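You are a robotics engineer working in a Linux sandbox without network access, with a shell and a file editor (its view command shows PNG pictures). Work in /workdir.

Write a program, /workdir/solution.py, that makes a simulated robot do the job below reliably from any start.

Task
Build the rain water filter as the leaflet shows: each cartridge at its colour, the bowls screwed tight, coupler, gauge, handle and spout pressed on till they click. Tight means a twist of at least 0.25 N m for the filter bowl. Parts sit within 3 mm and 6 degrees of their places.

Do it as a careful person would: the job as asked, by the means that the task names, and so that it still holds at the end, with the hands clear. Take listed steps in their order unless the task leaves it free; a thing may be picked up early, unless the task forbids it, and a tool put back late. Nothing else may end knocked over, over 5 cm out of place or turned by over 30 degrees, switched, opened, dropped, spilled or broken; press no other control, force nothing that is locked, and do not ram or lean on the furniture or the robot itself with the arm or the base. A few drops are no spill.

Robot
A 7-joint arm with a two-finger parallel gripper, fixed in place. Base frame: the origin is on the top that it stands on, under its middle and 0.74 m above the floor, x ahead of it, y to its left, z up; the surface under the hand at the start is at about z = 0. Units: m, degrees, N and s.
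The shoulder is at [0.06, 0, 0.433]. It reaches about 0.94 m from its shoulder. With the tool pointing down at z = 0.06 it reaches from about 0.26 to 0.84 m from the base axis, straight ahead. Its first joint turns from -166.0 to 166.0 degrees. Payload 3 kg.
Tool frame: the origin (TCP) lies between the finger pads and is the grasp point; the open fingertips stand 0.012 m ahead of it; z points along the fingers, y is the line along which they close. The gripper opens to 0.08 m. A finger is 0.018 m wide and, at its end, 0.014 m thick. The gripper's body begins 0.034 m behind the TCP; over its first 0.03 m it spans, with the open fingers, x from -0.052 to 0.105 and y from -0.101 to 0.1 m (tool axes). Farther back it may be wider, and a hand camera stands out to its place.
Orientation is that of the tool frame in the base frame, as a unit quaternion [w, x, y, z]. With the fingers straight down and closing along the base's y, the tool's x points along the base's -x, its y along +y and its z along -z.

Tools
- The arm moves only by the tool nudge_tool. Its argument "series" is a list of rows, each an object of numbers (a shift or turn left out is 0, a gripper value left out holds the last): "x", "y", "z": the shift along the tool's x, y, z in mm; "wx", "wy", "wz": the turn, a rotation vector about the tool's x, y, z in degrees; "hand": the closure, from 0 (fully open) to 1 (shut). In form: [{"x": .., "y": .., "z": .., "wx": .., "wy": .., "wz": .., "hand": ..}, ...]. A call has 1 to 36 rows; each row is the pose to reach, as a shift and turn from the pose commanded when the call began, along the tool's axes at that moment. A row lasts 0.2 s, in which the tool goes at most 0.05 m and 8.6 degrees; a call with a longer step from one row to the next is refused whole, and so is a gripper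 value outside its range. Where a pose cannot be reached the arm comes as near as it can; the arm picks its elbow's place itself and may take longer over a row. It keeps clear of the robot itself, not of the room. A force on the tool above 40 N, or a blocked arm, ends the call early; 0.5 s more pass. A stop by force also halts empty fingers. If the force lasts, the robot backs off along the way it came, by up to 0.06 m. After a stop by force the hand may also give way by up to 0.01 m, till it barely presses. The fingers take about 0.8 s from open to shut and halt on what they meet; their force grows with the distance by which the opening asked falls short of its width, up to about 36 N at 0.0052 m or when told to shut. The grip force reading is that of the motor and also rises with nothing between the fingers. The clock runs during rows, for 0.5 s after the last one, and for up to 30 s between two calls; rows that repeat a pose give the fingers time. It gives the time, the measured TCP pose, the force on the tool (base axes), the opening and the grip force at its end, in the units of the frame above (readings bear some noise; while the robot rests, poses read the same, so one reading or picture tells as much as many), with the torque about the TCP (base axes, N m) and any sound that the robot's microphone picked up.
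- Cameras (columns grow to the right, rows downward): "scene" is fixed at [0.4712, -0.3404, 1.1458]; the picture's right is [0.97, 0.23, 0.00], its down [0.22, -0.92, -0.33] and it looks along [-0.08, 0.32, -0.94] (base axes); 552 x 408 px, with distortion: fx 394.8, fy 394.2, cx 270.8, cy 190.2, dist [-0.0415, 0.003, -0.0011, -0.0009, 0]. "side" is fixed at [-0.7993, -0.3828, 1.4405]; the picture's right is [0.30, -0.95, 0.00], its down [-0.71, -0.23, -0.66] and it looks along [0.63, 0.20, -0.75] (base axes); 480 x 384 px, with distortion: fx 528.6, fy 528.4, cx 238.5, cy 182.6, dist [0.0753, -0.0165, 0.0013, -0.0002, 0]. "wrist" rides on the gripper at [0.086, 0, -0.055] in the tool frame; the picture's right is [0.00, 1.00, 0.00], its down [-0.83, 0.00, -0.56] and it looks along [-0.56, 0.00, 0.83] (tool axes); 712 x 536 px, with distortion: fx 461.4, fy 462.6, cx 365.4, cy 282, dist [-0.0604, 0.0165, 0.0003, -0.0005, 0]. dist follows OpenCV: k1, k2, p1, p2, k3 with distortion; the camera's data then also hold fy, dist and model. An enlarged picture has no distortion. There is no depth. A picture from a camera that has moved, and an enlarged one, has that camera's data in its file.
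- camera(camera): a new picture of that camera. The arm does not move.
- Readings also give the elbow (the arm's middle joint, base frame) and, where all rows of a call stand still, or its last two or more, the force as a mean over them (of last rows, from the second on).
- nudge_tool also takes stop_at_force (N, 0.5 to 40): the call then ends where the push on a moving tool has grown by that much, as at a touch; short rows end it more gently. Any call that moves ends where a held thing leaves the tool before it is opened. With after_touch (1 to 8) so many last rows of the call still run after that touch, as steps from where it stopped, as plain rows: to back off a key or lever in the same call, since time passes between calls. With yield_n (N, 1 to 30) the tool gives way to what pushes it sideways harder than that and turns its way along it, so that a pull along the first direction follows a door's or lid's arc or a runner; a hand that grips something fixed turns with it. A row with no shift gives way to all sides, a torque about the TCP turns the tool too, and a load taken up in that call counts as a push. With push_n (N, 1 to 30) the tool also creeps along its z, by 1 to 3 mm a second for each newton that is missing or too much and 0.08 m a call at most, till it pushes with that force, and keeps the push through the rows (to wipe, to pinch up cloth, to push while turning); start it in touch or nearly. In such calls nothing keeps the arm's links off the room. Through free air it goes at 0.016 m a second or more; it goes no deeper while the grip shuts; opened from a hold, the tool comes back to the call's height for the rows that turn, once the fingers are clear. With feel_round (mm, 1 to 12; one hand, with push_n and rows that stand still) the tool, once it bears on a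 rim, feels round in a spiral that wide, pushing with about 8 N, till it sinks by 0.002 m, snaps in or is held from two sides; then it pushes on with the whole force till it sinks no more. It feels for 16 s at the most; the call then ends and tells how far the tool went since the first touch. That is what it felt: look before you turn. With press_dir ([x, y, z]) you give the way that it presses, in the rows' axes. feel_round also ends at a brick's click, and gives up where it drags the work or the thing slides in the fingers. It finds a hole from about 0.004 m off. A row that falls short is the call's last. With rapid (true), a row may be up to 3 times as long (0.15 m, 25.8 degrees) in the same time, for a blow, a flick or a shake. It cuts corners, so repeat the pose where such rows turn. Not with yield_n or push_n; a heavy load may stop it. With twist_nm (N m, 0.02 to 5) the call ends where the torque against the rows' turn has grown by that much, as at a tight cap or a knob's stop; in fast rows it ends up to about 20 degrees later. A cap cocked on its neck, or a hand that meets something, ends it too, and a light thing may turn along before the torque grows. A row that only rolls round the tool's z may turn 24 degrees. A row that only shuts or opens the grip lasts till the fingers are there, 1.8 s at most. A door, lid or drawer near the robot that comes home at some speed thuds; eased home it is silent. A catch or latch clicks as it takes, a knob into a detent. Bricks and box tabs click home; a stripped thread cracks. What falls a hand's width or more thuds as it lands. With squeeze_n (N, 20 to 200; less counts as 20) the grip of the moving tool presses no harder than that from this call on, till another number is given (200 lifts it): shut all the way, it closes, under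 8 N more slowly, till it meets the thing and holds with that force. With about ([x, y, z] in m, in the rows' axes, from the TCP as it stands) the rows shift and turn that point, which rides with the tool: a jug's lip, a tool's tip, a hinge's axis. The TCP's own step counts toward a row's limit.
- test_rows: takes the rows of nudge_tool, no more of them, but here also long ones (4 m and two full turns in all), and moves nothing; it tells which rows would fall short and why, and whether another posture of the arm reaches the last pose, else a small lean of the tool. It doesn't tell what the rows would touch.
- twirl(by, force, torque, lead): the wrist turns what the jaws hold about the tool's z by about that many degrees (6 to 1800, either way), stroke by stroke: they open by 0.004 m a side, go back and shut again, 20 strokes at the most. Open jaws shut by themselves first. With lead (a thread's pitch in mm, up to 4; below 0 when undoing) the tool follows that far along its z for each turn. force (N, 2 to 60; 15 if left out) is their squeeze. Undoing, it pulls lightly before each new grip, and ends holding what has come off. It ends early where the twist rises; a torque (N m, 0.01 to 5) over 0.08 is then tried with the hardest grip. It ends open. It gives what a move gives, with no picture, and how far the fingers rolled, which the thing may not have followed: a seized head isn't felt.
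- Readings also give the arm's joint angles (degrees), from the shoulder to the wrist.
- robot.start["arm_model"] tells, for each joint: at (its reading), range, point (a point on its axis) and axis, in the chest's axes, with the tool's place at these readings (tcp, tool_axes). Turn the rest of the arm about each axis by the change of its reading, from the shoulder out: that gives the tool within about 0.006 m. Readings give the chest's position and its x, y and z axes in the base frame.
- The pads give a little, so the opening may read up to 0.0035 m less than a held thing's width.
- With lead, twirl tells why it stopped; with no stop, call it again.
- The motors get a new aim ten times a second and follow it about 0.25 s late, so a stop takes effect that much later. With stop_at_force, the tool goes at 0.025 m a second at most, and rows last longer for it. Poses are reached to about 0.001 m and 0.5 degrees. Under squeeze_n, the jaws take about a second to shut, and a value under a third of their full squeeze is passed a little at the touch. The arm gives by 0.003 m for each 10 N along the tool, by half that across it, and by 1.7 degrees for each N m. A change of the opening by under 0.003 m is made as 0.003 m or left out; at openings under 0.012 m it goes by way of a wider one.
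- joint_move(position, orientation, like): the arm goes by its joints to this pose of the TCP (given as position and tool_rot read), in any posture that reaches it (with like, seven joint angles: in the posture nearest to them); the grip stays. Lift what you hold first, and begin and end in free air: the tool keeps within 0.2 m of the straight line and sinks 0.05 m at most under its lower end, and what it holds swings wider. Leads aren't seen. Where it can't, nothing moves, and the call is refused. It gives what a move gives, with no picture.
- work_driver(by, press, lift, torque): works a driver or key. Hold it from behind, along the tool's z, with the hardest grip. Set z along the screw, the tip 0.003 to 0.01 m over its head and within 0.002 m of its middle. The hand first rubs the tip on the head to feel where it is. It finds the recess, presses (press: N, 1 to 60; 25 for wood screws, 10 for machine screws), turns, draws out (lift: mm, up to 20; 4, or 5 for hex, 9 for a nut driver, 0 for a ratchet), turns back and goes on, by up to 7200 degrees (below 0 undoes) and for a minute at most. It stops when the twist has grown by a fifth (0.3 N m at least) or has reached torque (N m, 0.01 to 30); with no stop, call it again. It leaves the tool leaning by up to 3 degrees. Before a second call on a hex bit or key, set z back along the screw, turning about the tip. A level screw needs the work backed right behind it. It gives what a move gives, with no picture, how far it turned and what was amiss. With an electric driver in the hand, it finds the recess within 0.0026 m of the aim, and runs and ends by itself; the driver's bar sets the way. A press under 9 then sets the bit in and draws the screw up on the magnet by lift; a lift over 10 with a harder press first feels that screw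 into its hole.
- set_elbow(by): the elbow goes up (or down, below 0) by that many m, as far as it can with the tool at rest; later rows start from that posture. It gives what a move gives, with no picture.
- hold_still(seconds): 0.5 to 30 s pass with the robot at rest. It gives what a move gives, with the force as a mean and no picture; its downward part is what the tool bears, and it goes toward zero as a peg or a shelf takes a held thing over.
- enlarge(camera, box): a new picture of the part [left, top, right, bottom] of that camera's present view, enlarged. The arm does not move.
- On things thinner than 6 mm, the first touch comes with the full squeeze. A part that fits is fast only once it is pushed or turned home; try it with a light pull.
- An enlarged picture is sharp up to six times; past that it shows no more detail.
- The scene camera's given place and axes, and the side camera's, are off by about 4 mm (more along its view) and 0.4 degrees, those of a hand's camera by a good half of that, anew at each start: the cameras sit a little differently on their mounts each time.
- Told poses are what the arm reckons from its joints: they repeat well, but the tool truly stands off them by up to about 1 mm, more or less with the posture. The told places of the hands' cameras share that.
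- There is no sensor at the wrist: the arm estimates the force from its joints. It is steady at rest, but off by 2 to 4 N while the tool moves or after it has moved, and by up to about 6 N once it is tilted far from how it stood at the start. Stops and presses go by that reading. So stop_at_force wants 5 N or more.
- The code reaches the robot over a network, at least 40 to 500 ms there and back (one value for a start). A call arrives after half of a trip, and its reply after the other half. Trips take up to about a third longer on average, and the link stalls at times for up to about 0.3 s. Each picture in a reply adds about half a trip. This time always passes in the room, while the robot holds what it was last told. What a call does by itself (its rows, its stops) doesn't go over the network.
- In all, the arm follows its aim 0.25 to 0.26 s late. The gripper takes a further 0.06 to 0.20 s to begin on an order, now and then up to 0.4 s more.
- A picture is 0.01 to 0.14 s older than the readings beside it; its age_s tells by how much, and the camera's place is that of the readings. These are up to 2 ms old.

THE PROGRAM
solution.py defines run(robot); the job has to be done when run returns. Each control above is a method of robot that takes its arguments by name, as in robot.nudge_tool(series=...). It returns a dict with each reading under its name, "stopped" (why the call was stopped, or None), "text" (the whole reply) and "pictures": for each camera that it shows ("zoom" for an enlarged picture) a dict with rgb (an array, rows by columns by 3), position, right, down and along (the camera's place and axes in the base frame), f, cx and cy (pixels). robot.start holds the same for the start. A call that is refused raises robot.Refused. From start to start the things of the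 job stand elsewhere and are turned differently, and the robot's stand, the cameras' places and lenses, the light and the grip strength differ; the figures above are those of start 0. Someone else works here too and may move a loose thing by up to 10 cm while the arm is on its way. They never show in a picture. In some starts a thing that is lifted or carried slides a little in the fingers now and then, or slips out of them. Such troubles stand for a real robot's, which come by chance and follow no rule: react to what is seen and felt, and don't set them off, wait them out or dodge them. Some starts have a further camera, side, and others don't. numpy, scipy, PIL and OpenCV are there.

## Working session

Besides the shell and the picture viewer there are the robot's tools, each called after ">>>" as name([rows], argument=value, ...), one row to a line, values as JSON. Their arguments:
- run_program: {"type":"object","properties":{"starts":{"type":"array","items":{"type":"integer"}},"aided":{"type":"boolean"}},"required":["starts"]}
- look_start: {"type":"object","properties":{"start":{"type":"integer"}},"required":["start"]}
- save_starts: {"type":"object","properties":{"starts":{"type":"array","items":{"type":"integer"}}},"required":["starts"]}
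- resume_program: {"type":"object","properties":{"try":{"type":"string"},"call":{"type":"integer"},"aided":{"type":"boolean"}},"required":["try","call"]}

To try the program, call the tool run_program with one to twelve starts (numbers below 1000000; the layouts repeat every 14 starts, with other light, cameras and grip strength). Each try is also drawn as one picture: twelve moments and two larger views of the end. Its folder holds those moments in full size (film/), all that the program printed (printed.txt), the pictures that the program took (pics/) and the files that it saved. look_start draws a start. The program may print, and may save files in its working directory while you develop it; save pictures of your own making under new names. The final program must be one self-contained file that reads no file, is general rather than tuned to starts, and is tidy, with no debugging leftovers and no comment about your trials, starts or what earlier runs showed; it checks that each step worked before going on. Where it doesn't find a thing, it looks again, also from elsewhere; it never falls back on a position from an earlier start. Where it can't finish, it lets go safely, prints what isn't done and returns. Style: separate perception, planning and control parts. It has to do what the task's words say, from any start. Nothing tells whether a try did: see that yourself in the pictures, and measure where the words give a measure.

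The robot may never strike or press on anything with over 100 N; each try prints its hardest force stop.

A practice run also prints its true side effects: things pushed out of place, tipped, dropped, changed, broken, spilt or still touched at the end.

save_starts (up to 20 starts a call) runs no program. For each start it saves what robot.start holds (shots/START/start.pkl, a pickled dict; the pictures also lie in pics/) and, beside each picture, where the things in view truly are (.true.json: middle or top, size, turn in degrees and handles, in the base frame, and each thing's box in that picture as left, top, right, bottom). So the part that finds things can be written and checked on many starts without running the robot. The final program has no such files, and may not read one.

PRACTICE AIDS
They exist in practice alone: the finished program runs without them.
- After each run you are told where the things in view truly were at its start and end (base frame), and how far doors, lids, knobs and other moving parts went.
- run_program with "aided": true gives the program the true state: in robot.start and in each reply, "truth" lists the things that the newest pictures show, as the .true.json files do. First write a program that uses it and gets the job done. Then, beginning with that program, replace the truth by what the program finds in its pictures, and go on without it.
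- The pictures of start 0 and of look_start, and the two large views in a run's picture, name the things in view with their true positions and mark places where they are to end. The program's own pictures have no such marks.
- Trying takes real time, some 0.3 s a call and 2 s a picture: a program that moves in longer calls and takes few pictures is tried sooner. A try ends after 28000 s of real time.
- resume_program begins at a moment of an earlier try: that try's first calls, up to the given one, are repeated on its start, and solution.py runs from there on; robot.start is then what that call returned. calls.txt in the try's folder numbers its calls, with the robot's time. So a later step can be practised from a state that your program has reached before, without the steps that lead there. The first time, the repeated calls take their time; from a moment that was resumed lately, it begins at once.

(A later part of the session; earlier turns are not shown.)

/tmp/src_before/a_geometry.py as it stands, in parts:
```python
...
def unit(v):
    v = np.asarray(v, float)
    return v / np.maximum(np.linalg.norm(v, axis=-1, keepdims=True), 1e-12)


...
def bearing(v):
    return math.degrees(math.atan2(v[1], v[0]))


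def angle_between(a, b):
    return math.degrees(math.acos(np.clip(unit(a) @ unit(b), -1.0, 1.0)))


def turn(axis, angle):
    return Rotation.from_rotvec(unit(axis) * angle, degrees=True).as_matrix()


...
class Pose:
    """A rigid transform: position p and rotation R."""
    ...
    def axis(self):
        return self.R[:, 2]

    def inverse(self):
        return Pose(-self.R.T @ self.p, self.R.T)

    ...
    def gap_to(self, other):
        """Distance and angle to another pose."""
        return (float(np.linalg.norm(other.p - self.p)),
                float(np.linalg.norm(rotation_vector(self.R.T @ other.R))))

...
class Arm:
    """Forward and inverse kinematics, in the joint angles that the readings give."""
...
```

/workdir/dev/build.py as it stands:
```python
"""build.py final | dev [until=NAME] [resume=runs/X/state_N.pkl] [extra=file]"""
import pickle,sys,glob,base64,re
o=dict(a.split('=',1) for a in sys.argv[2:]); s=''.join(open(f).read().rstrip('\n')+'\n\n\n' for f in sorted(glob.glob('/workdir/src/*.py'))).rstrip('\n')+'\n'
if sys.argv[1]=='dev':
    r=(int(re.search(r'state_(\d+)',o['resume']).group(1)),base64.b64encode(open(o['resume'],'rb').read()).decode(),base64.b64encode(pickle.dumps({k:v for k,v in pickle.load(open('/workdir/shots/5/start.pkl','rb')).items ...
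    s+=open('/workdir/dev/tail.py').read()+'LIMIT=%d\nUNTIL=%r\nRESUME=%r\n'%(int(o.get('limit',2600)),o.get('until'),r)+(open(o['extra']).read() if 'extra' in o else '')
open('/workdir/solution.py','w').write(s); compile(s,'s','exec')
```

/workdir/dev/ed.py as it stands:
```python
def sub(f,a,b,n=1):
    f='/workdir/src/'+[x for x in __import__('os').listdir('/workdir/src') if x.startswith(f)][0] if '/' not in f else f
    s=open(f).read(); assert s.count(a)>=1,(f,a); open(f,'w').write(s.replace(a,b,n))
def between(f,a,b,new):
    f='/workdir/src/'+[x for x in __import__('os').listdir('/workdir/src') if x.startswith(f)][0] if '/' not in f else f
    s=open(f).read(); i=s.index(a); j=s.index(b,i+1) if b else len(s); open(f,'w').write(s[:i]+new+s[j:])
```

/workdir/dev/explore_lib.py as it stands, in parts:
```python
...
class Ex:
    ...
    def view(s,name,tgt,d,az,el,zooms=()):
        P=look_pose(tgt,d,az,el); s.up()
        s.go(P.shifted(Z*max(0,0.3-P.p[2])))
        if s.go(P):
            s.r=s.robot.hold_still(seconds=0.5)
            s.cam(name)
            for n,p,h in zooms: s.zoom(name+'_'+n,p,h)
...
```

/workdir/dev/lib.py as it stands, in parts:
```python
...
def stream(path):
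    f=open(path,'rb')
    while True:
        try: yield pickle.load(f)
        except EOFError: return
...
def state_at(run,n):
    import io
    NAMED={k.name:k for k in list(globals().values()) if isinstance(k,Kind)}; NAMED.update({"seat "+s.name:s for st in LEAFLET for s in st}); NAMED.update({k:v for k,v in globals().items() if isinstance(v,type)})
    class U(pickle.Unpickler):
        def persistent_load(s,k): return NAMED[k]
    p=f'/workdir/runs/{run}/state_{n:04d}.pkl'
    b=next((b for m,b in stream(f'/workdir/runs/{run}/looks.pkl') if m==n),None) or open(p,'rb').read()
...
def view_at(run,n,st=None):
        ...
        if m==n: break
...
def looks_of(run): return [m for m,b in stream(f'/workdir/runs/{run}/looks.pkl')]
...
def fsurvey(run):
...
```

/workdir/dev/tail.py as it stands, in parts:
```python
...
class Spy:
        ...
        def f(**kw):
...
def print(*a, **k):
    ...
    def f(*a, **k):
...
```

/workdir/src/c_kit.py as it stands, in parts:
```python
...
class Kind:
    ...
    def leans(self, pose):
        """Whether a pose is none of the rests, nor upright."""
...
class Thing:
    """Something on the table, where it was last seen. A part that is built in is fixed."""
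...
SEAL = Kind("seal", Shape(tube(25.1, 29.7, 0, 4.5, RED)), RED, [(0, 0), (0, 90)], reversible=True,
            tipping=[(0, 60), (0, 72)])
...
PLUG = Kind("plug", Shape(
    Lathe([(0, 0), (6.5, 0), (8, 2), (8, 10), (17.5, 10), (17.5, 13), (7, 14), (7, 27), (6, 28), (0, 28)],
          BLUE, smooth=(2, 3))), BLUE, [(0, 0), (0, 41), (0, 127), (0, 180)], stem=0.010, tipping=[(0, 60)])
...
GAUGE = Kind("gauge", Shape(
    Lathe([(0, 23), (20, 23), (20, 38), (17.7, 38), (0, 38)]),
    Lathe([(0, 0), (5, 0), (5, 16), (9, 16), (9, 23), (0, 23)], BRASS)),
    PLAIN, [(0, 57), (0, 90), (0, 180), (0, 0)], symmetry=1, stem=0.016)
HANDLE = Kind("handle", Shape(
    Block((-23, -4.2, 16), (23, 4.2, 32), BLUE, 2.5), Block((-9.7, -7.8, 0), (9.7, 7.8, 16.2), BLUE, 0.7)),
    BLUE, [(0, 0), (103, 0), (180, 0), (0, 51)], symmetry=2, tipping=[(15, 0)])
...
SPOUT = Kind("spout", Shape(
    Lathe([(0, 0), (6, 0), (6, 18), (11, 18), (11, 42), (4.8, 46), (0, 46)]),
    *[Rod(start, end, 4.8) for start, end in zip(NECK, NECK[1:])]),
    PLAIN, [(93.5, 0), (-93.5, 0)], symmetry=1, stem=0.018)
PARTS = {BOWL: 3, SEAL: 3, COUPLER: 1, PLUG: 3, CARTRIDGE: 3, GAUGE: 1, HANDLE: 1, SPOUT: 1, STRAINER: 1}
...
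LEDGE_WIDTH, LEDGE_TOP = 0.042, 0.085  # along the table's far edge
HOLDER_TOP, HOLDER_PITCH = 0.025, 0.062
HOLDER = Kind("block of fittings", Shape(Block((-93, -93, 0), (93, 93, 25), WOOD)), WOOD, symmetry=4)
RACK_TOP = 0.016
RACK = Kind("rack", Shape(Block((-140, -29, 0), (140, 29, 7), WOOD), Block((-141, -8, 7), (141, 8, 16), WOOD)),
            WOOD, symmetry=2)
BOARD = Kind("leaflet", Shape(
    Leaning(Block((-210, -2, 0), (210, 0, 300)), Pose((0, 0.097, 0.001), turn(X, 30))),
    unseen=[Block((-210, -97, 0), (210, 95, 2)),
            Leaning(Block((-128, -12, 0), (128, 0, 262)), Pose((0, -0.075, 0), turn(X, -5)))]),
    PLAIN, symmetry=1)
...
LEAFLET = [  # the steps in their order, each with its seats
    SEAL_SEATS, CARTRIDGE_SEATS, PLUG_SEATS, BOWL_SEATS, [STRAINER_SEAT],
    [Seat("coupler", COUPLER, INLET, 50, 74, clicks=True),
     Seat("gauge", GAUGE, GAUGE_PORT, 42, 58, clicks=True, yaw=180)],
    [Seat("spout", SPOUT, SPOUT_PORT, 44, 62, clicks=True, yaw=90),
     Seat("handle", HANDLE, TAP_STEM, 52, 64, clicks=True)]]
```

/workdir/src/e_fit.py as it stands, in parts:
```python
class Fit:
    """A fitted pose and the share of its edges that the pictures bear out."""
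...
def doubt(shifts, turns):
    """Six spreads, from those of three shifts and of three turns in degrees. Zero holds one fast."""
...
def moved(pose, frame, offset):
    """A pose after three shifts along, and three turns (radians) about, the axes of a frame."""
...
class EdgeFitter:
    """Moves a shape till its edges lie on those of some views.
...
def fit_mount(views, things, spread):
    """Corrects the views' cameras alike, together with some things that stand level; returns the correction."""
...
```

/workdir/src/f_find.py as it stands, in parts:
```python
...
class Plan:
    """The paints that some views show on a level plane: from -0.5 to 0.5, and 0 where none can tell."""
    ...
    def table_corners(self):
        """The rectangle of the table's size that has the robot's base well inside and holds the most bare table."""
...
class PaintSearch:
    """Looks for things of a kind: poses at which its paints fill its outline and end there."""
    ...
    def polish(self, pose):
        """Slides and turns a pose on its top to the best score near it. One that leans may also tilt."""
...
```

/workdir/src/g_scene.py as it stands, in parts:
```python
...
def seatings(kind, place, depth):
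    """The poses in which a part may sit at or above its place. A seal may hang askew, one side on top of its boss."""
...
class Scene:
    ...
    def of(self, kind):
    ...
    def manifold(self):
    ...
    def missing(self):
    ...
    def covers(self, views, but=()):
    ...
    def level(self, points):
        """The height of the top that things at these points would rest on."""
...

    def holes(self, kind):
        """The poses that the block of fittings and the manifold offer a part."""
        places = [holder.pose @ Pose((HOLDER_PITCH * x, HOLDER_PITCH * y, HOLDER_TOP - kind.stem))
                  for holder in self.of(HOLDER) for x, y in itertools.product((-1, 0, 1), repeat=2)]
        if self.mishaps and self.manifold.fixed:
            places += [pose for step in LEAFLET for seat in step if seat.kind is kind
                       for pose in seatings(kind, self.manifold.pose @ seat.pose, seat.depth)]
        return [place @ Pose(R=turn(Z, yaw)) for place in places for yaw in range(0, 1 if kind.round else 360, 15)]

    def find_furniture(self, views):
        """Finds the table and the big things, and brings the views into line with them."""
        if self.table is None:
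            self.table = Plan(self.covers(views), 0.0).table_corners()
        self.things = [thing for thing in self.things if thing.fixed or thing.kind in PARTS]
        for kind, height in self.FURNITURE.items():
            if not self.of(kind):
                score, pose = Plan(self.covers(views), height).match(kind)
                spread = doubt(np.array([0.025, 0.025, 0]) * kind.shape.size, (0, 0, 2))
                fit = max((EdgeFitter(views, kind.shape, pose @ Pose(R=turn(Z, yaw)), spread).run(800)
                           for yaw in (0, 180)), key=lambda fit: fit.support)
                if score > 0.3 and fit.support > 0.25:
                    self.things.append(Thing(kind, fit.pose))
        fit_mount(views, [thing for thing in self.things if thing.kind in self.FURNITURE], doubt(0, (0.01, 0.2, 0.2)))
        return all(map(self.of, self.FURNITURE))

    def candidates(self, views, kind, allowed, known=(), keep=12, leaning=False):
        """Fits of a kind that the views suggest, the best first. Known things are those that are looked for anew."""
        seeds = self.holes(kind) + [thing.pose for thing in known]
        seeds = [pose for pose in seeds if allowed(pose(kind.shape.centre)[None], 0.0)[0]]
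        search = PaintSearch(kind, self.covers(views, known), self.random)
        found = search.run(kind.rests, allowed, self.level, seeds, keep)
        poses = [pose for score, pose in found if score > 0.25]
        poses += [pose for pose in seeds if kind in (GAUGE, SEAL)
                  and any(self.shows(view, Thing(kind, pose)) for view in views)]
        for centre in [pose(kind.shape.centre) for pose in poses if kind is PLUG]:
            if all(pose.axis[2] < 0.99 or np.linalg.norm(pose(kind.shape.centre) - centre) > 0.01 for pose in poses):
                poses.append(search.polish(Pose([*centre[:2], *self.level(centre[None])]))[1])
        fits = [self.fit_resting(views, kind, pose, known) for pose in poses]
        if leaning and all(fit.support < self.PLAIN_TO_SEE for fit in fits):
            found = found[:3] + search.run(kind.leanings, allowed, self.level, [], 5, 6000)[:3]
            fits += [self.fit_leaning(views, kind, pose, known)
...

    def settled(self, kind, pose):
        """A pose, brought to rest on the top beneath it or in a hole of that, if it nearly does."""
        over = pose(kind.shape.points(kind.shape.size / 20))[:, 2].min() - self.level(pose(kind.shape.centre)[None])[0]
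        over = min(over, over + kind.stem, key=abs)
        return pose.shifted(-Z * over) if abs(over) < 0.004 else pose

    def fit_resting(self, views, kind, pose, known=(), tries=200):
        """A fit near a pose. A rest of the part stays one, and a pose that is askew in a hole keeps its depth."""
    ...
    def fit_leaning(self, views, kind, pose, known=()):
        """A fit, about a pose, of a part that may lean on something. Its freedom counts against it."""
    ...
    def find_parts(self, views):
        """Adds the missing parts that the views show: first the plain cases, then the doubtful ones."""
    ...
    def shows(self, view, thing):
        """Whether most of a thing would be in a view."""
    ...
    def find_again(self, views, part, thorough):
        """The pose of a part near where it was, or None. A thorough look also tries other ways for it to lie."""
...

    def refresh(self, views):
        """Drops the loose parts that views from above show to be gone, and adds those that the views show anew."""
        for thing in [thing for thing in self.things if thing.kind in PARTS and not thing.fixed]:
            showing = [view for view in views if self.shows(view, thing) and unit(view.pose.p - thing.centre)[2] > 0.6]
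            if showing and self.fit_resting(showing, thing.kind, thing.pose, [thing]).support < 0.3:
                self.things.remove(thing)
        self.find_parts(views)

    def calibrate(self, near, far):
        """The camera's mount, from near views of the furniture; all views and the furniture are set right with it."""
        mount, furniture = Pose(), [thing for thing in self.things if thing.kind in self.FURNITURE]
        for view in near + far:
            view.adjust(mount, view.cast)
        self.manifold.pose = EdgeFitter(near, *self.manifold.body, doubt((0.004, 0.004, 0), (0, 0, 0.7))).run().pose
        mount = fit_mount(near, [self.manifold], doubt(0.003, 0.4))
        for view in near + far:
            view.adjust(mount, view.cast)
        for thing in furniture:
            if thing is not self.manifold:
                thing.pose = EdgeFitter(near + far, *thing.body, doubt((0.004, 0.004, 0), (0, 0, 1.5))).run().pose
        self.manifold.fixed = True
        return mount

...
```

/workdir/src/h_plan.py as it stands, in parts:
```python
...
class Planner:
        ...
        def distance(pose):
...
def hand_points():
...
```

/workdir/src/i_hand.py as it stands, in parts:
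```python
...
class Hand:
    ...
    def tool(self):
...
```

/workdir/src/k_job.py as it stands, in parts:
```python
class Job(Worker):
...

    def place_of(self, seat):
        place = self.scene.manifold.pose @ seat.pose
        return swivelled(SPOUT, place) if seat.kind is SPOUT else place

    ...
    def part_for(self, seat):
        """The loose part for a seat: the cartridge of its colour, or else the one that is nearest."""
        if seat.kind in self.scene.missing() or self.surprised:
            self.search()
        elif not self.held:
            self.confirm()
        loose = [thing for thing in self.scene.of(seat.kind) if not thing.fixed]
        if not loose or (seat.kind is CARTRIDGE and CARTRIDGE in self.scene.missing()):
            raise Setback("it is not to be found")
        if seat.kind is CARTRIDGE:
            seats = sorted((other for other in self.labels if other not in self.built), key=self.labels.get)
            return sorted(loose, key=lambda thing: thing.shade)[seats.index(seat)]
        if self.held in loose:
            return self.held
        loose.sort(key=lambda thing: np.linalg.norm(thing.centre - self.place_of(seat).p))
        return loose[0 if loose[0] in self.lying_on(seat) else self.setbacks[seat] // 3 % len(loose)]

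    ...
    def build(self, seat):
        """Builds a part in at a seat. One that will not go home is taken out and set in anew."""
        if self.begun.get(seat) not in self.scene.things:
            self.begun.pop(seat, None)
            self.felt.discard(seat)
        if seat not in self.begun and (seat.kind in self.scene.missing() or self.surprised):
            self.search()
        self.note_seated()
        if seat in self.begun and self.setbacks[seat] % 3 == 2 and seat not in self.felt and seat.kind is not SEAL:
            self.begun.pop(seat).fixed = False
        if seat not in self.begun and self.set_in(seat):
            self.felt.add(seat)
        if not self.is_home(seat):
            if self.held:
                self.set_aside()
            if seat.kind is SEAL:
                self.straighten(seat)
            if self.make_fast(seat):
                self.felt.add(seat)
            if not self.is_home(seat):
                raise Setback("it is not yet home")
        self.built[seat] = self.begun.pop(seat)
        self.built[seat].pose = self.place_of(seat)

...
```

```bash
cd /workdir && cat > /tmp/e.py <<'E'
exec(open('/workdir/dev/ed.py').read())
between('g','''    def holes(self, kind):''','''    def settled(self''','''    def holes(self, kind):
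        """The poses that the block of fittings and the manifold offer a part. In the block the spout's neck droops."""
        droop = turn(Y, SPOUT_DROOP * (kind is SPOUT))
        places = [(holder.pose @ Pose((HOLDER_PITCH * x, HOLDER_PITCH * y, HOLDER_TOP - kind.stem)), droop)
                  for holder in self.of(HOLDER) for x, y in itertools.product((-1, 0, 1), repeat=2)]
        if self.mishaps and self.manifold.fixed:
            places += [(pose, np.eye(3)) for step in LEAFLET for seat in step if seat.kind is kind
                       for pose in seatings(kind, self.manifold.pose @ seat.pose, seat.depth)]
        yaws = range(0, 1 if kind.round else 360, 10 if kind is SPOUT else 15)
        return [place @ Pose(R=turn(Z, yaw) @ tilt) for place, tilt in places for yaw in yaws]

    def match(self, views, kind):
        """The fit of a big thing where the views show the most of its paint; without support if that is little."""
        score, pose = Plan(self.covers(views, self.of(kind)), self.FURNITURE[kind]).match(kind)
        spread = doubt(np.array([0.025, 0.025, 0]) * kind.shape.size, (0, 0, 2))
        fits = [EdgeFitter(views, kind.shape, pose @ Pose(R=turn(Z, yaw)), spread).run(800) for yaw in (0, 180)]
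        return max(fits, key=lambda fit: fit.support) if score > 0.3 else Fit(pose, 0.0)

    def find_furniture(self, views):
        """Finds the table and the big things, and brings the views into line with them."""
        if self.table is None:
            self.table = Plan(self.covers(views), 0.0).table_corners()
        self.things = [thing for thing in self.things if thing.fixed or thing.kind in PARTS]
        for kind in self.FURNITURE:
            if not self.of(kind) and (fit := self.match(views, kind)).support > 0.25:
                self.things.append(Thing(kind, fit.pose))
        fit_mount(views, [thing for thing in self.things if thing.kind in self.FURNITURE], doubt(0, (0.01, 0.2, 0.2)))
        return all(map(self.of, self.FURNITURE))

    def follow(self, views, thing):
        """Finds a big thing anew if the views show that it has been moved."""
        spread, screens = doubt((0.002, 0.002, 0), (0, 0, 1)), self.screens(thing.centre, [thing])
        here = EdgeFitter(views, *thing.body, spread, screens=screens).run(300).support
        if here < self.SURE:
            pose = self.match(views, thing.kind).pose
            fit = EdgeFitter(views, thing.kind.shape, pose, spread, screens=screens).run(300)
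            if fit.support > max(here + 0.15, self.SURE) and pose.gap_to(thing.pose)[0] < 0.2:
                thing.pose = fit.pose
                if thing.kind is HOLDER:
                    self.sockets.clear()

    def candidates(self, views, kind, allowed, known=(), keep=12, leaning=False):
        """Fits of a kind that the views suggest, the best first. Known things are those that are looked for anew.

        Paint tells little of a gauge or a seal in a hole or seat, and of how a spout is swung: edges have to.
        """
        holes, old = self.holes(kind), [thing.pose for thing in known]
        seeds = [pose for pose in holes + old if allowed(pose(kind.shape.centre)[None], 0.0)[0]]
        search = PaintSearch(kind, self.covers(views, known), self.random)
        found = search.run(kind.rests, allowed, self.level, seeds, keep)
        poses = [pose for score, pose in found if score > 0.25]
        poses += [pose for pose in seeds if kind in (GAUGE, SEAL)
                  and any(self.shows(view, Thing(kind, pose)) for view in views)]
        feet = [pose.p for pose in old + [pose for score, pose in found[:4]] if kind is SPOUT and pose.axis[2] > 0.9]
        poses += [pose for pose in holes if any(np.abs((pose.p - foot) / (2, 2, 3)).max() < 0.01 for foot in feet)]
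        for centre in [pose(kind.shape.centre) for pose in poses if kind is PLUG]:
            if all(pose.axis[2] < 0.99 or np.linalg.norm(pose(kind.shape.centre) - centre) > 0.01 for pose in poses):
                poses.append(search.polish(Pose([*centre[:2], *self.level(centre[None])]))[1])
        fits = [self.fit_resting(views, kind, pose, known) for pose in poses]
        if leaning and all(fit.support < self.PLAIN_TO_SEE for fit in fits):
            found = found[:3] + search.run(kind.leanings, allowed, self.level, [], 5, 6000)[:3]
            fits += [self.fit_leaning(views, kind, pose, known)
                     for pose in old + [pose for score, pose in found if score > 0.15]]
        return sorted((fit for fit in fits if fit.support > self.LIKELY), key=lambda fit: -(
            fit.support + 0.5 * search.score(fit.pose)[0] + 0.1 * (fit.pose.axis[2] > 0.99 or kind.leans(fit.pose))))

''')
between('g','''    def refresh(self, views):''','''    def calibrate(self''','''    def refresh(self, views):
        """Follows the things that views from above show to be moved, and drops the loose parts that are gone."""
        for thing in [thing for thing in self.things if not thing.fixed]:
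            showing = [view for view in views if self.shows(view, thing) and unit(view.pose.p - thing.centre)[2] > 0.6]
            if showing and thing.kind in self.FURNITURE:
                self.follow(showing, thing)
            elif showing and self.fit_resting(showing, thing.kind, thing.pose, [thing]).support < 0.3:
                self.things.remove(thing)
        self.find_parts(views)

''')
sub('c','HOLDER_TOP, HOLDER_PITCH = 0.025, 0.062\n','HOLDER_TOP, HOLDER_PITCH = 0.025, 0.062\nSPOUT_DROOP = 2.5  # how far the spout tilts in its hole in the block\n')
sub('k','''        if seat.kind in self.scene.missing() or self.surprised:
            self.search()
        elif not self.held:''','''        if self.must_search(seat):
            self.search()
        elif not self.held:''')
sub('k','''        if seat not in self.begun and (seat.kind in self.scene.missing() or self.surprised):''','''        if seat not in self.begun and self.must_search(seat):''')
sub('k','''    def place_of(self, seat):''','''    def must_search(self, seat):
        """Whether a part for a seat is missing, or something may stand in the arm's way unknown."""
        return bool(seat.kind in self.scene.missing() or self.scene.lost_at or self.surprised)

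    def place_of(self, seat):''')
E
python /tmp/e.py; cat > /tmp/a.py <<'E'
exec(open('/workdir/dev/lib.py').read())
run='051_start141'
L=looks_of(run)
def show_(S): return [(t.kind.name,(t.pose.p*1000).round().tolist(),round(bearing(t.pose.R[:,0])),round(angle_between(t.pose.axis,Z))) for t in S.things if t.kind in (HOLDER,RACK,BOARD,SPOUT,HANDLE)]
st=state_at(run,52); S=st['scene']; t=time.time(); p=S.find_again([view_at(run,52)],S.of(SPOUT)[0],True); print('52',p and (p.p,bearing(p.R[:,0])),time.time()-t)
st=state_at(run,700); S=st['scene']; t=time.time(); p=S.find_again([view_at(run,700)],S.of(SPOUT)[0],True); print('700',p and (p.p,bearing(p.R[:,0])),time.time()-t)
for ns in ([738],[n for n in L if 742<n<=757]):
    st=state_at(run,ns[0]); S=st['scene']; print(show_(S)); t=time.time(); S.refresh([view_at(run,n,st) for n in ns]); print(ns,show_(S),time.time()-t)
E
python /tmp/a.py
```

```text
52 (array([ 0.2962, -0.1516,  0.0071]), -99.7211359769917) 2.3732244968414307
700 (array([ 0.2955, -0.1505,  0.0077]), -90.21030823071399) 2.131075859069824
[('block of fittings', [236.0, -88.0, -0.0], 90, 0), ('rack', [342.0, 408.0, -0.0], 85, 0), ('leaflet', [544.0, 378.0, 0.0], 101, 0), ('handle', [234.0, -152.0, 25.0], -90, 0)]
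[738] [('block of fittings', [305.0, -136.0, -0.0], -163, 0), ('rack', [342.0, 408.0, -0.0], 85, 0), ('leaflet', [544.0, 378.0, 0.0], 101, 0), ('handle', [307.0, -193.0, 25.0], -74, 0), ('spout', [379.0, -175.0, 9.0], -88, 9)] 3.5225272178649902
[('block of fittings', [236.0, -88.0, -0.0], 90, 0), ('rack', [342.0, 408.0, -0.0], 85, 0), ('leaflet', [544.0, 378.0, 0.0], 101, 0), ('handle', [307.0, -193.0, 25.0], 105, 0)]
[744, 746, 748, 750, 752, 754, 757] [('block of fittings', [300.0, -133.0, -0.0], -163, 0), ('rack', [342.0, 408.0, -0.0], 85, 0), ('leaflet', [544.0, 378.0, 0.0], 101, 0), ('handle', [307.0, -193.0, 25.0], 105, 0), ('spout', [381.0, -177.0, 27.0], -95, 10)] 14.00116229057312
```

```bash
cd /workdir && cat > /tmp/a.py <<'E'
exec(open('/workdir/dev/lib.py').read())
import os
arm=Arm(pickle.load(open('/workdir/shots/5/start.pkl','rb')))
if sys.argv[1]=='0':
    Q={m:np.array(r['joint angles']) for m,name,kw,r in stream('/workdir/runs/051_start141/calls.pkl') if 700<m<718 and 'joint angles' in r}
    P=Pose((0.2955,-0.1505,0.0077),turn(Z,-90)@turn(Y,2.5)).inverse()
    for a in (702,703,704,705,714): print(a+1,'least distance hand-spout %.0f mm'%(1000*min(SPOUT.shape.distance(P(arm.tool(q)(hand_points()))).min() for q in np.linspace(Q[a],Q[a+1],40))))
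    S,mount,cast,V=fsurvey('043_start131'); s=S.of(SPOUT)[0]; print('131',s.pose.p,bearing(s.pose.R[:,0]),bearing(S.of(HOLDER)[0].pose.R[:,0]))
runs=sorted(os.path.basename(d) for d in glob.glob('/workdir/runs/0[45][012]_start*') if os.path.exists(d+'/state_0000.pkl'))[int(sys.argv[1])::2][-9:]
for run in runs:
    L=looks_of(run)[:15]; st=state_at(run,L[-1]); S=st['scene']; old=S.of(SPOUT); S.things=[t for t in S.things if t.kind is not SPOUT]
    if not S.of(HOLDER): continue
    V=[view_at(run,n,st) for n in L[:14]]; t=time.time(); F=S.candidates(V,SPOUT,S.on_table); H=S.of(HOLDER)[0].pose
    print(run,'%.0fs'%(time.time()-t),[('%.2f'%f.support,(H.inverse()(f.pose.p)*1000).round().tolist(),round(bearing(f.pose.R[:,0]@H.R))) for f in F[:2]],'old',[round(bearing(o.pose.R[:,0]@H.R)) for o in old],flush=True)
E
(timeout 560 python /tmp/a.py 0 > /tmp/o0 2>&1 & timeout 560 python /tmp/a.py 1 > /tmp/o1 2>&1; wait); cat /tmp/o0 /tmp/o1
```

```text
703 least distance hand-spout 58 mm
704 least distance hand-spout 102 mm
705 least distance hand-spout 45 mm
706 least distance hand-spout -4 mm
715 least distance hand-spout -3 mm
131 [ 0.1233 -0.3349  0.0076] -134.36650570744774 -132.1537441173234
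041_start82 10s [('0.54', [63.0, 60.0, 9.0], 0), ('0.55', [62.0, 60.0, 8.0], 0)] old [0]
041_start84 12s [('0.57', [-63.0, -60.0, 8.0], 180), ('0.50', [-64.0, -60.0, 12.0], 180)] old [180]
041_start94 10s [('0.70', [63.0, 60.0, 8.0], -1), ('0.70', [63.0, 60.0, 8.0], 0)] old [-7]
042_start100 11s [('0.63', [-59.0, -60.0, 7.0], 180), ('0.60', [-59.0, -60.0, 7.0], -179)] old [180]
042_start105 11s [('0.57', [59.0, 64.0, 7.0], -1), ('0.53', [59.0, 64.0, 7.0], 2)] old []
042_start111 12s [('0.58', [-60.0, 64.0, 8.0], 90), ('0.56', [-60.0, 64.0, 7.0], 86)] old []
051_start140 11s [('0.56', [-63.0, -60.0, 8.0], 180), ('0.46', [-62.0, -60.0, 8.0], 171)] old [-180]
051_start142 10s [('0.52', [-63.0, -64.0, 8.0], 178), ('0.46', [-63.0, -64.0, 8.0], -177)] old []
051_start145 11s [('0.61', [-63.0, -64.0, 7.0], -180), ('0.55', [-63.0, -64.0, 7.0], 171)] old [180]
041_start83 12s [('0.59', [-60.0, 63.0, 7.0], 91), ('0.58', [-60.0, 63.0, 7.0], 91)] old [92]
041_start85 15s [('0.60', [-64.0, -60.0, 7.0], -179), ('0.59', [-64.0, -60.0, 8.0], -180)] old [180]
041_start97 10s [('0.64', [64.0, -63.0, 7.0], -92), ('0.56', [64.0, -63.0, 7.0], -100)] old [-89]
042_start102 11s [('0.65', [-63.0, -60.0, 7.0], -180), ('0.64', [-63.0, -60.0, 8.0], 180)] old [-180]
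042_start108 11s [('0.62', [63.0, 60.0, 8.0], 0), ('0.55', [63.0, 59.0, 7.0], -7)] old [-2]
042_start98 11s [('0.61', [-63.0, -60.0, 8.0], 180), ('0.48', [-65.0, -60.0, 16.0], 179)] old [179]
051_start141 14s [('0.63', [-64.0, -60.0, 7.0], 180), ('0.63', [-63.0, -60.0, 7.0], 180)] old [24]
051_start143 11s [('0.66', [63.0, 64.0, 7.0], -1), ('0.68', [63.0, 64.0, 7.0], 0)] old [0]
051_start146 10s [('0.56', [63.0, 59.0, 7.0], 0), ('0.54', [63.0, 59.0, 8.0], 0)] old [0]
```

```bash
cd /workdir && python dev/build.py final && python dev/lint.py; wc -l solution.py; ls runs | tail -8
```

```text
once: ['__call__', '__matmul__']
3077 lines; >120: 0 >130: 0 max 120
[]
3077 solution.py
049_start105
050_start111
051_start140
051_start141
051_start142
051_start143
051_start145
051_start146
```

>>> run_program(starts=[144,147,148,149,150,151])

```text
start 144: the program ran to its end; ended at 2378 s after 1050 calls; force stops 2, the hardest at 58 N; side effects: none; picture: runs/052_start144/film.png
truly, at the start (base frame, m): bowl seal middle [0.512, 0.045, 0.018], turned -135.0 degrees; mesh cartridge middle [0.575, 0.121, 0.045], turned -112.0 degrees; cartridge plug middle [0.322, -0.165, 0.014], turned 64.0 degrees; bowl seal middle [0.445, -0.023, 0.018], turned -135.0 degrees; sediment cartridge middle [0.628, 0.212, 0.045], turned -161.0 degrees; cartridge plug middle [0.239, 0.068, 0.014], turned -138.0 degrees; bowl seal middle [0.378, -0.09, 0.018], turned -135.0 degrees; carbon cartridge middle [0.479, 0.328, 0.045], turned 58.0 degrees; cartridge plug middle [0.181, 0.027, 0.014], turned 85.0 degrees; inlet strainer middle [0.451, -0.133, 0.014], turned 86.0 degrees; filter bowl middle [0.586, 0.452, 0.029], turned -118.0 degrees; filter bowl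 middle [0.657, 0.328, 0.065], turned -110.0 degrees; filter bowl middle [0.771, 0.4, 0.029], turned 101.0 degrees; hose coupler middle [0.245, -0.241, 0.062], turned -140.0 degrees; pressure gauge middle [0.157, -0.234, 0.028], turned -140.0 degrees; tap handle middle [0.11, -0.274, 0.041], turned -140.0 degrees
truly, at the end (base frame, m): bowl seal middle [0.446, 0.141, 0.042], turned -176.0 degrees; mesh cartridge middle [0.445, 0.141, 0.103], turned -19.0 degrees; cartridge plug middle [0.377, 0.074, 0.152], turned 75.0 degrees; bowl seal middle [0.379, 0.075, 0.042], turned -11.0 degrees; sediment cartridge middle [0.378, 0.074, 0.103], turned 175.0 degrees; cartridge plug middle [0.446, 0.141, 0.152], turned 104.0 degrees; bowl seal middle [0.311, 0.007, 0.042], turned -92.0 degrees; carbon cartridge middle [0.311, 0.007, 0.103], turned 25.0 degrees; cartridge plug middle [0.311, 0.007, 0.152], turned -108.0 degrees; inlet strainer middle [0.525, 0.182, 0.076], turned 126.0 degrees; filter bowl middle [0.378, 0.074, 0.11], turned -166.0 degrees; filter bowl middle [0.311, 0.007, 0.11], turned -143.0 degrees; filter bowl middle [0.445, 0.142, 0.11], turned 178.0 degrees; hose coupler middle [0.525, 0.182, 0.087], turned -77.0 degrees; pressure gauge middle [0.486, 0.221, 0.061], turned -136.0 degrees; tap handle middle [0.281, -0.066, 0.068], turned -135.0 degrees
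seal 3: it is not yet home
seal 2: it is not yet home
bowl 1: it lies otherwise than it seemed
The filter is built.

start 147: the program ran to its end; ended at 2198 s after 1061 calls; force stops 1, the hardest at 53 N; side effects: none; picture: runs/052_start147/film.png
truly, at the start (base frame, m): bowl seal middle [0.349, 0.141, 0.018], turned -95.0 degrees; mesh cartridge middle [0.287, 0.466, 0.045], turned 130.0 degrees; cartridge plug middle [0.414, -0.208, 0.014], turned -113.0 degrees; bowl seal middle [0.34, 0.046, 0.018], turned -95.0 degrees; sediment cartridge middle [0.211, 0.435, 0.045], turned -147.0 degrees; cartridge plug middle [0.247, -0.123, 0.014], turned 128.0 degrees; bowl seal middle [0.331, -0.049, 0.018], turned -95.0 degrees; carbon cartridge middle [0.076, 0.329, 0.045], turned 131.0 degrees; cartridge plug middle [0.368, -0.322, 0.014], turned 23.0 degrees; inlet strainer middle [0.254, -0.31, 0.014], turned -175.0 degrees; filter bowl middle [0.041, 0.484, 0.029], turned -150.0 degrees; filter bowl middle [0.211, 0.583, 0.029], turned 49.0 degrees; filter bowl middle [0.439, 0.414, 0.065], turned -102.0 degrees; hose coupler middle [0.232, -0.246, 0.062], turned -111.0 degrees; pressure gauge middle [0.152, -0.283, 0.028], turned -111.0 degrees; tap handle middle [0.13, -0.341, 0.041], turned -111.0 degrees
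truly, at the end (base frame, m): bowl seal middle [0.215, 0.12, 0.042], turned -36.0 degrees; mesh cartridge middle [0.216, 0.215, 0.103], turned -180.0 degrees; cartridge plug middle [0.214, 0.024, 0.152], turned -31.0 degrees; bowl seal middle [0.215, 0.024, 0.042], turned -132.0 degrees; sediment cartridge middle [0.215, 0.12, 0.103], turned 101.0 degrees; cartridge plug middle [0.216, 0.215, 0.152], turned -59.0 degrees; bowl seal middle [0.214, 0.215, 0.042], turned 39.0 degrees; carbon cartridge middle [0.214, 0.025, 0.103], turned 46.0 degrees; cartridge plug middle [0.215, 0.119, 0.152], turned 101.0 degrees; filter bowl middle [0.215, 0.12, 0.11], turned -134.0 degrees; filter bowl middle [0.215, 0.215, 0.11], turned -122.0 degrees; filter bowl middle [0.215, 0.025, 0.11], turned 29.0 degrees; hose coupler middle [0.243, 0.3, 0.087], turned 17.0 degrees; pressure gauge middle [0.187, 0.3, 0.061], turned -89.0 degrees; tap handle middle [0.245, -0.048, 0.068], turned -90.0 degrees; swan neck spout middle [0.165, -0.073, 0.123], turned -65.0 degrees
seal 3: it has shifted in the fingers
cartridge 1: it has slipped out of the fingers
The filter is built.

start 148: the program ran to its end; ended at 2195 s after 860 calls; force stops 1, the hardest at 40 N; side effects: none; picture: runs/052_start148/film.png
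truly, at the start (base frame, m): bowl seal middle [0.562, 0.02, 0.018], turned -149.0 degrees; mesh cartridge middle [0.572, 0.278, 0.045], turned 39.0 degrees; cartridge plug middle [0.29, 0.102, 0.014], turned 114.0 degrees; bowl seal middle [0.481, -0.029, 0.018], turned -149.0 degrees; sediment cartridge middle [0.63, 0.134, 0.045], turned 3.0 degrees; cartridge plug middle [0.279, -0.153, 0.014], turned -95.0 degrees; bowl seal middle [0.4, -0.079, 0.018], turned -149.0 degrees; carbon cartridge middle [0.446, 0.296, 0.045], turned -101.0 degrees; cartridge plug middle [0.187, 0.006, 0.014], turned 4.0 degrees; inlet strainer middle [0.31, -0.27, 0.014], turned 57.0 degrees; filter bowl middle [0.68, 0.491, 0.029], turned 120.0 degrees; filter bowl middle [0.619, 0.348, 0.029], turned -54.0 degrees; filter bowl middle [0.758, 0.25, 0.029], turned -98.0 degrees; hose coupler middle [0.207, -0.205, 0.062], turned -122.0 degrees; pressure gauge middle [0.121, -0.224, 0.028], turned -122.0 degrees; tap handle middle [0.088, -0.277, 0.041], turned -122.0 degrees
truly, at the end (base frame, m): bowl seal middle [0.446, 0.141, 0.042], turned -8.0 degrees; mesh cartridge middle [0.445, 0.141, 0.103], turned -18.0 degrees; cartridge plug middle [0.311, 0.007, 0.152], turned -34.0 degrees; bowl seal middle [0.378, 0.074, 0.042], turned -40.0 degrees; sediment cartridge middle [0.378, 0.074, 0.103], turned 21.0 degrees; cartridge plug middle [0.445, 0.141, 0.152], turned -38.0 degrees; bowl seal middle [0.311, 0.007, 0.042], turned -33.0 degrees; carbon cartridge middle [0.311, 0.007, 0.103], turned -123.0 degrees; cartridge plug middle [0.378, 0.074, 0.152], turned -39.0 degrees; inlet strainer middle [0.525, 0.182, 0.076], turned -40.0 degrees; filter bowl middle [0.445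, 0.141, 0.11], turned 179.0 degrees; filter bowl middle [0.311, 0.007, 0.11], turned 132.0 degrees; filter bowl middle [0.378, 0.074, 0.11], turned -167.0 degrees; hose coupler middle [0.525, 0.182, 0.087], turned -178.0 degrees; pressure gauge middle [0.486, 0.221, 0.061], turned -135.0 degrees; tap handle middle [0.281, -0.066, 0.068], turned -135.0 degrees
The filter is built.

start 149: the program ran to its end; ended at 2358 s after 1064 calls; force stops 0; side effects: none; picture: runs/052_start149/film.png
truly, at the start (base frame, m): bowl seal middle [0.341, 0.239, 0.018], turned -91.0 degrees; mesh cartridge middle [0.263, 0.363, 0.045], turned 11.0 degrees; cartridge plug middle [0.246, -0.135, 0.014], turned -38.0 degrees; bowl seal middle [0.339, 0.144, 0.018], turned -91.0 degrees; sediment cartridge middle [0.369, 0.357, 0.045], turned -34.0 degrees; cartridge plug middle [0.316, -0.219, 0.014], turned -169.0 degrees; bowl seal middle [0.337, 0.049, 0.018], turned -91.0 degrees; carbon cartridge middle [0.117, 0.332, 0.045], turned -1.0 degrees; cartridge plug middle [0.408, -0.263, 0.014], turned 11.0 degrees; inlet strainer middle [0.353, -0.116, 0.014], turned 116.0 degrees; filter bowl middle [0.08, 0.605, 0.029], turned 18.0 degrees; filter bowl middle [0.233, 0.498, 0.029], turned 80.0 degrees; filter bowl middle [0.417, 0.566, 0.029], turned 147.0 degrees; hose coupler middle [0.261, -0.226, 0.062], turned -100.0 degrees; pressure gauge middle [0.19, -0.277, 0.028], turned -100.0 degrees; tap handle middle [0.179, -0.338, 0.041], turned -100.0 degrees
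truly, at the end (base frame, m): bowl seal middle [0.214, 0.214, 0.042], turned 86.0 degrees; mesh cartridge middle [0.214, 0.215, 0.103], turned -4.0 degrees; cartridge plug middle [0.214, 0.025, 0.152], turned 60.0 degrees; bowl seal middle [0.215, 0.12, 0.042], turned -66.0 degrees; sediment cartridge middle [0.214, 0.12, 0.103], turned -75.0 degrees; cartridge plug middle [0.214, 0.12, 0.152], turned -120.0 degrees; bowl seal middle [0.215, 0.025, 0.042], turned 53.0 degrees; carbon cartridge middle [0.215, 0.025, 0.103], turned -89.0 degrees; cartridge plug middle [0.215, 0.215, 0.152], turned 102.0 degrees; inlet strainer middle [0.243, 0.299, 0.076], turned 15.0 degrees; filter bowl middle [0.215, 0.215, 0.11], turned -137.0 degrees; filter bowl middle [0.215, 0.025, 0.11], turned 178.0 degrees; filter bowl middle [0.215, 0.12, 0.11], turned -137.0 degrees; hose coupler middle [0.243, 0.3, 0.087], turned 32.0 degrees; pressure gauge middle [0.187, 0.3, 0.061], turned -91.0 degrees; tap handle middle [0.245, -0.048, 0.068], turned -90.0 degrees
plug 2: it lies otherwise than it seemed
plug 2: it lies otherwise than it seemed
plug 2: it is not where it was
plug 2: it is not where it was
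strainer: it is not where it was
The filter is built.

start 150: the program ran to its end; ended at 2003 s after 829 calls; force stops 0; side effects: none; picture: runs/052_start150/film.png
truly, at the start (base frame, m): bowl seal middle [0.572, -0.323, 0.018], turned -175.0 degrees; mesh cartridge middle [0.804, -0.217, 0.045], turned -153.0 degrees; cartridge plug middle [0.178, -0.409, 0.014], turned -122.0 degrees; bowl seal middle [0.477, -0.332, 0.018], turned -175.0 degrees; sediment cartridge middle [0.675, -0.319, 0.045], turned 11.0 degrees; cartridge plug middle [0.189, -0.175, 0.014], turned 118.0 degrees; bowl seal middle [0.383, -0.341, 0.018], turned -175.0 degrees; carbon cartridge middle [0.685, -0.086, 0.045], turned 172.0 degrees; cartridge plug middle [0.225, -0.301, 0.014], turned -7.0 degrees; inlet strainer middle [0.313, -0.349, 0.014], turned -127.0 degrees; filter bowl middle [0.879, -0.114, 0.029], turned -29.0 degrees; filter bowl middle [0.889, -0.3, 0.065], turned -161.0 degrees; filter bowl middle [0.806, -0.347, 0.029], turned 119.0 degrees; hose coupler middle [0.128, -0.277, 0.062], turned -177.0 degrees; pressure gauge middle [0.063, -0.218, 0.028], turned -177.0 degrees; tap handle middle [0.001, -0.221, 0.041], turned -177.0 degrees
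truly, at the end (base frame, m): bowl seal middle [0.566, -0.216, 0.042], turned 42.0 degrees; mesh cartridge middle [0.565, -0.215, 0.103], turned -43.0 degrees; cartridge plug middle [0.565, -0.215, 0.152], turned 67.0 degrees; bowl seal middle [0.47, -0.216, 0.042], turned -97.0 degrees; sediment cartridge middle [0.47, -0.215, 0.103], turned -24.0 degrees; cartridge plug middle [0.47, -0.214, 0.152], turned -101.0 degrees; bowl seal middle [0.376, -0.216, 0.042], turned -101.0 degrees; carbon cartridge middle [0.374, -0.215, 0.103], turned -40.0 degrees; cartridge plug middle [0.374, -0.216, 0.152], turned -140.0 degrees; inlet strainer middle [0.65, -0.243, 0.076], turned 64.0 degrees; filter bowl middle [0.47, -0.215, 0.11], turned 126.0 degrees; filter bowl middle [0.565, -0.215, 0.11], turned -167.0 degrees; filter bowl middle [0.375, -0.215, 0.11], turned 87.0 degrees; hose coupler middle [0.65, -0.243, 0.087], turned -131.0 degrees; pressure gauge middle [0.65, -0.187, 0.061], turned 179.0 degrees; tap handle middle [0.302, -0.245, 0.068], turned 180.0 degrees
The filter is built.

start 151: the program ran to its end; ended at 2202 s after 860 calls; force stops 0; side effects: none; picture: runs/052_start151/film.png
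truly, at the start (base frame, m): bowl seal middle [0.598, 0.113, 0.018], turned -133.0 degrees; mesh cartridge middle [0.678, 0.21, 0.045], turned 88.0 degrees; cartridge plug middle [0.319, -0.26, 0.014], turned 119.0 degrees; bowl seal middle [0.533, 0.043, 0.018], turned -133.0 degrees; sediment cartridge middle [0.724, 0.343, 0.045], turned -31.0 degrees; cartridge plug middle [0.227, -0.036, 0.014], turned -122.0 degrees; bowl seal middle [0.469, -0.027, 0.018], turned -133.0 degrees; carbon cartridge middle [0.609, 0.38, 0.045], turned 42.0 degrees; cartridge plug middle [0.26, 0.122, 0.014], turned -76.0 degrees; inlet strainer middle [0.424, -0.194, 0.014], turned 100.0 degrees; filter bowl middle [0.55, 0.475, 0.029], turned 154.0 degrees; filter bowl middle [0.798, 0.411, 0.029], turned -45.0 degrees; filter bowl middle [0.864, 0.273, 0.029], turned 77.0 degrees; hose coupler middle [0.294, -0.127, 0.062], turned -111.0 degrees; pressure gauge middle [0.214, -0.163, 0.028], turned -111.0 degrees; tap handle middle [0.192, -0.221, 0.041], turned -111.0 degrees
truly, at the end (base frame, m): bowl seal middle [0.517, 0.213, 0.042], turned 131.0 degrees; mesh cartridge middle [0.516, 0.212, 0.103], turned 157.0 degrees; cartridge plug middle [0.516, 0.213, 0.152], turned -18.0 degrees; bowl seal middle [0.45, 0.145, 0.042], turned 14.0 degrees; sediment cartridge middle [0.448, 0.145, 0.103], turned -93.0 degrees; cartridge plug middle [0.448, 0.145, 0.152], turned -152.0 degrees; bowl seal middle [0.382, 0.078, 0.042], turned 71.0 degrees; carbon cartridge middle [0.381, 0.078, 0.103], turned 60.0 degrees; cartridge plug middle [0.381, 0.078, 0.152], turned -38.0 degrees; inlet strainer middle [0.595, 0.252, 0.076], turned -54.0 degrees; filter bowl middle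 [0.382, 0.078, 0.11], turned 88.0 degrees; filter bowl middle [0.516, 0.212, 0.11], turned -108.0 degrees; filter bowl middle [0.449, 0.145, 0.11], turned -32.0 degrees; hose coupler middle [0.596, 0.252, 0.087], turned -83.0 degrees; pressure gauge middle [0.556, 0.292, 0.061], turned -136.0 degrees; tap handle middle [0.351, 0.005, 0.068], turned -135.0 degrees
plug 3: it is not where it was
The filter is built.
```

```bash
cd /workdir && cp solution.py dev/final_052.py && ls runs/052_start144 runs/052_start144/film
```

```text
runs/052_start144:
calls.txt
film
film.png
pics
printed.txt
solution.py

runs/052_start144/film:
00_0s.png
01_65s.png
02_155s.png
03_223s.png
04_366s.png
05_564s.png
06_863s.png
07_1125s.png
08_1385s.png
09_1623s.png
10_1998s.png
11_2378s.png
```

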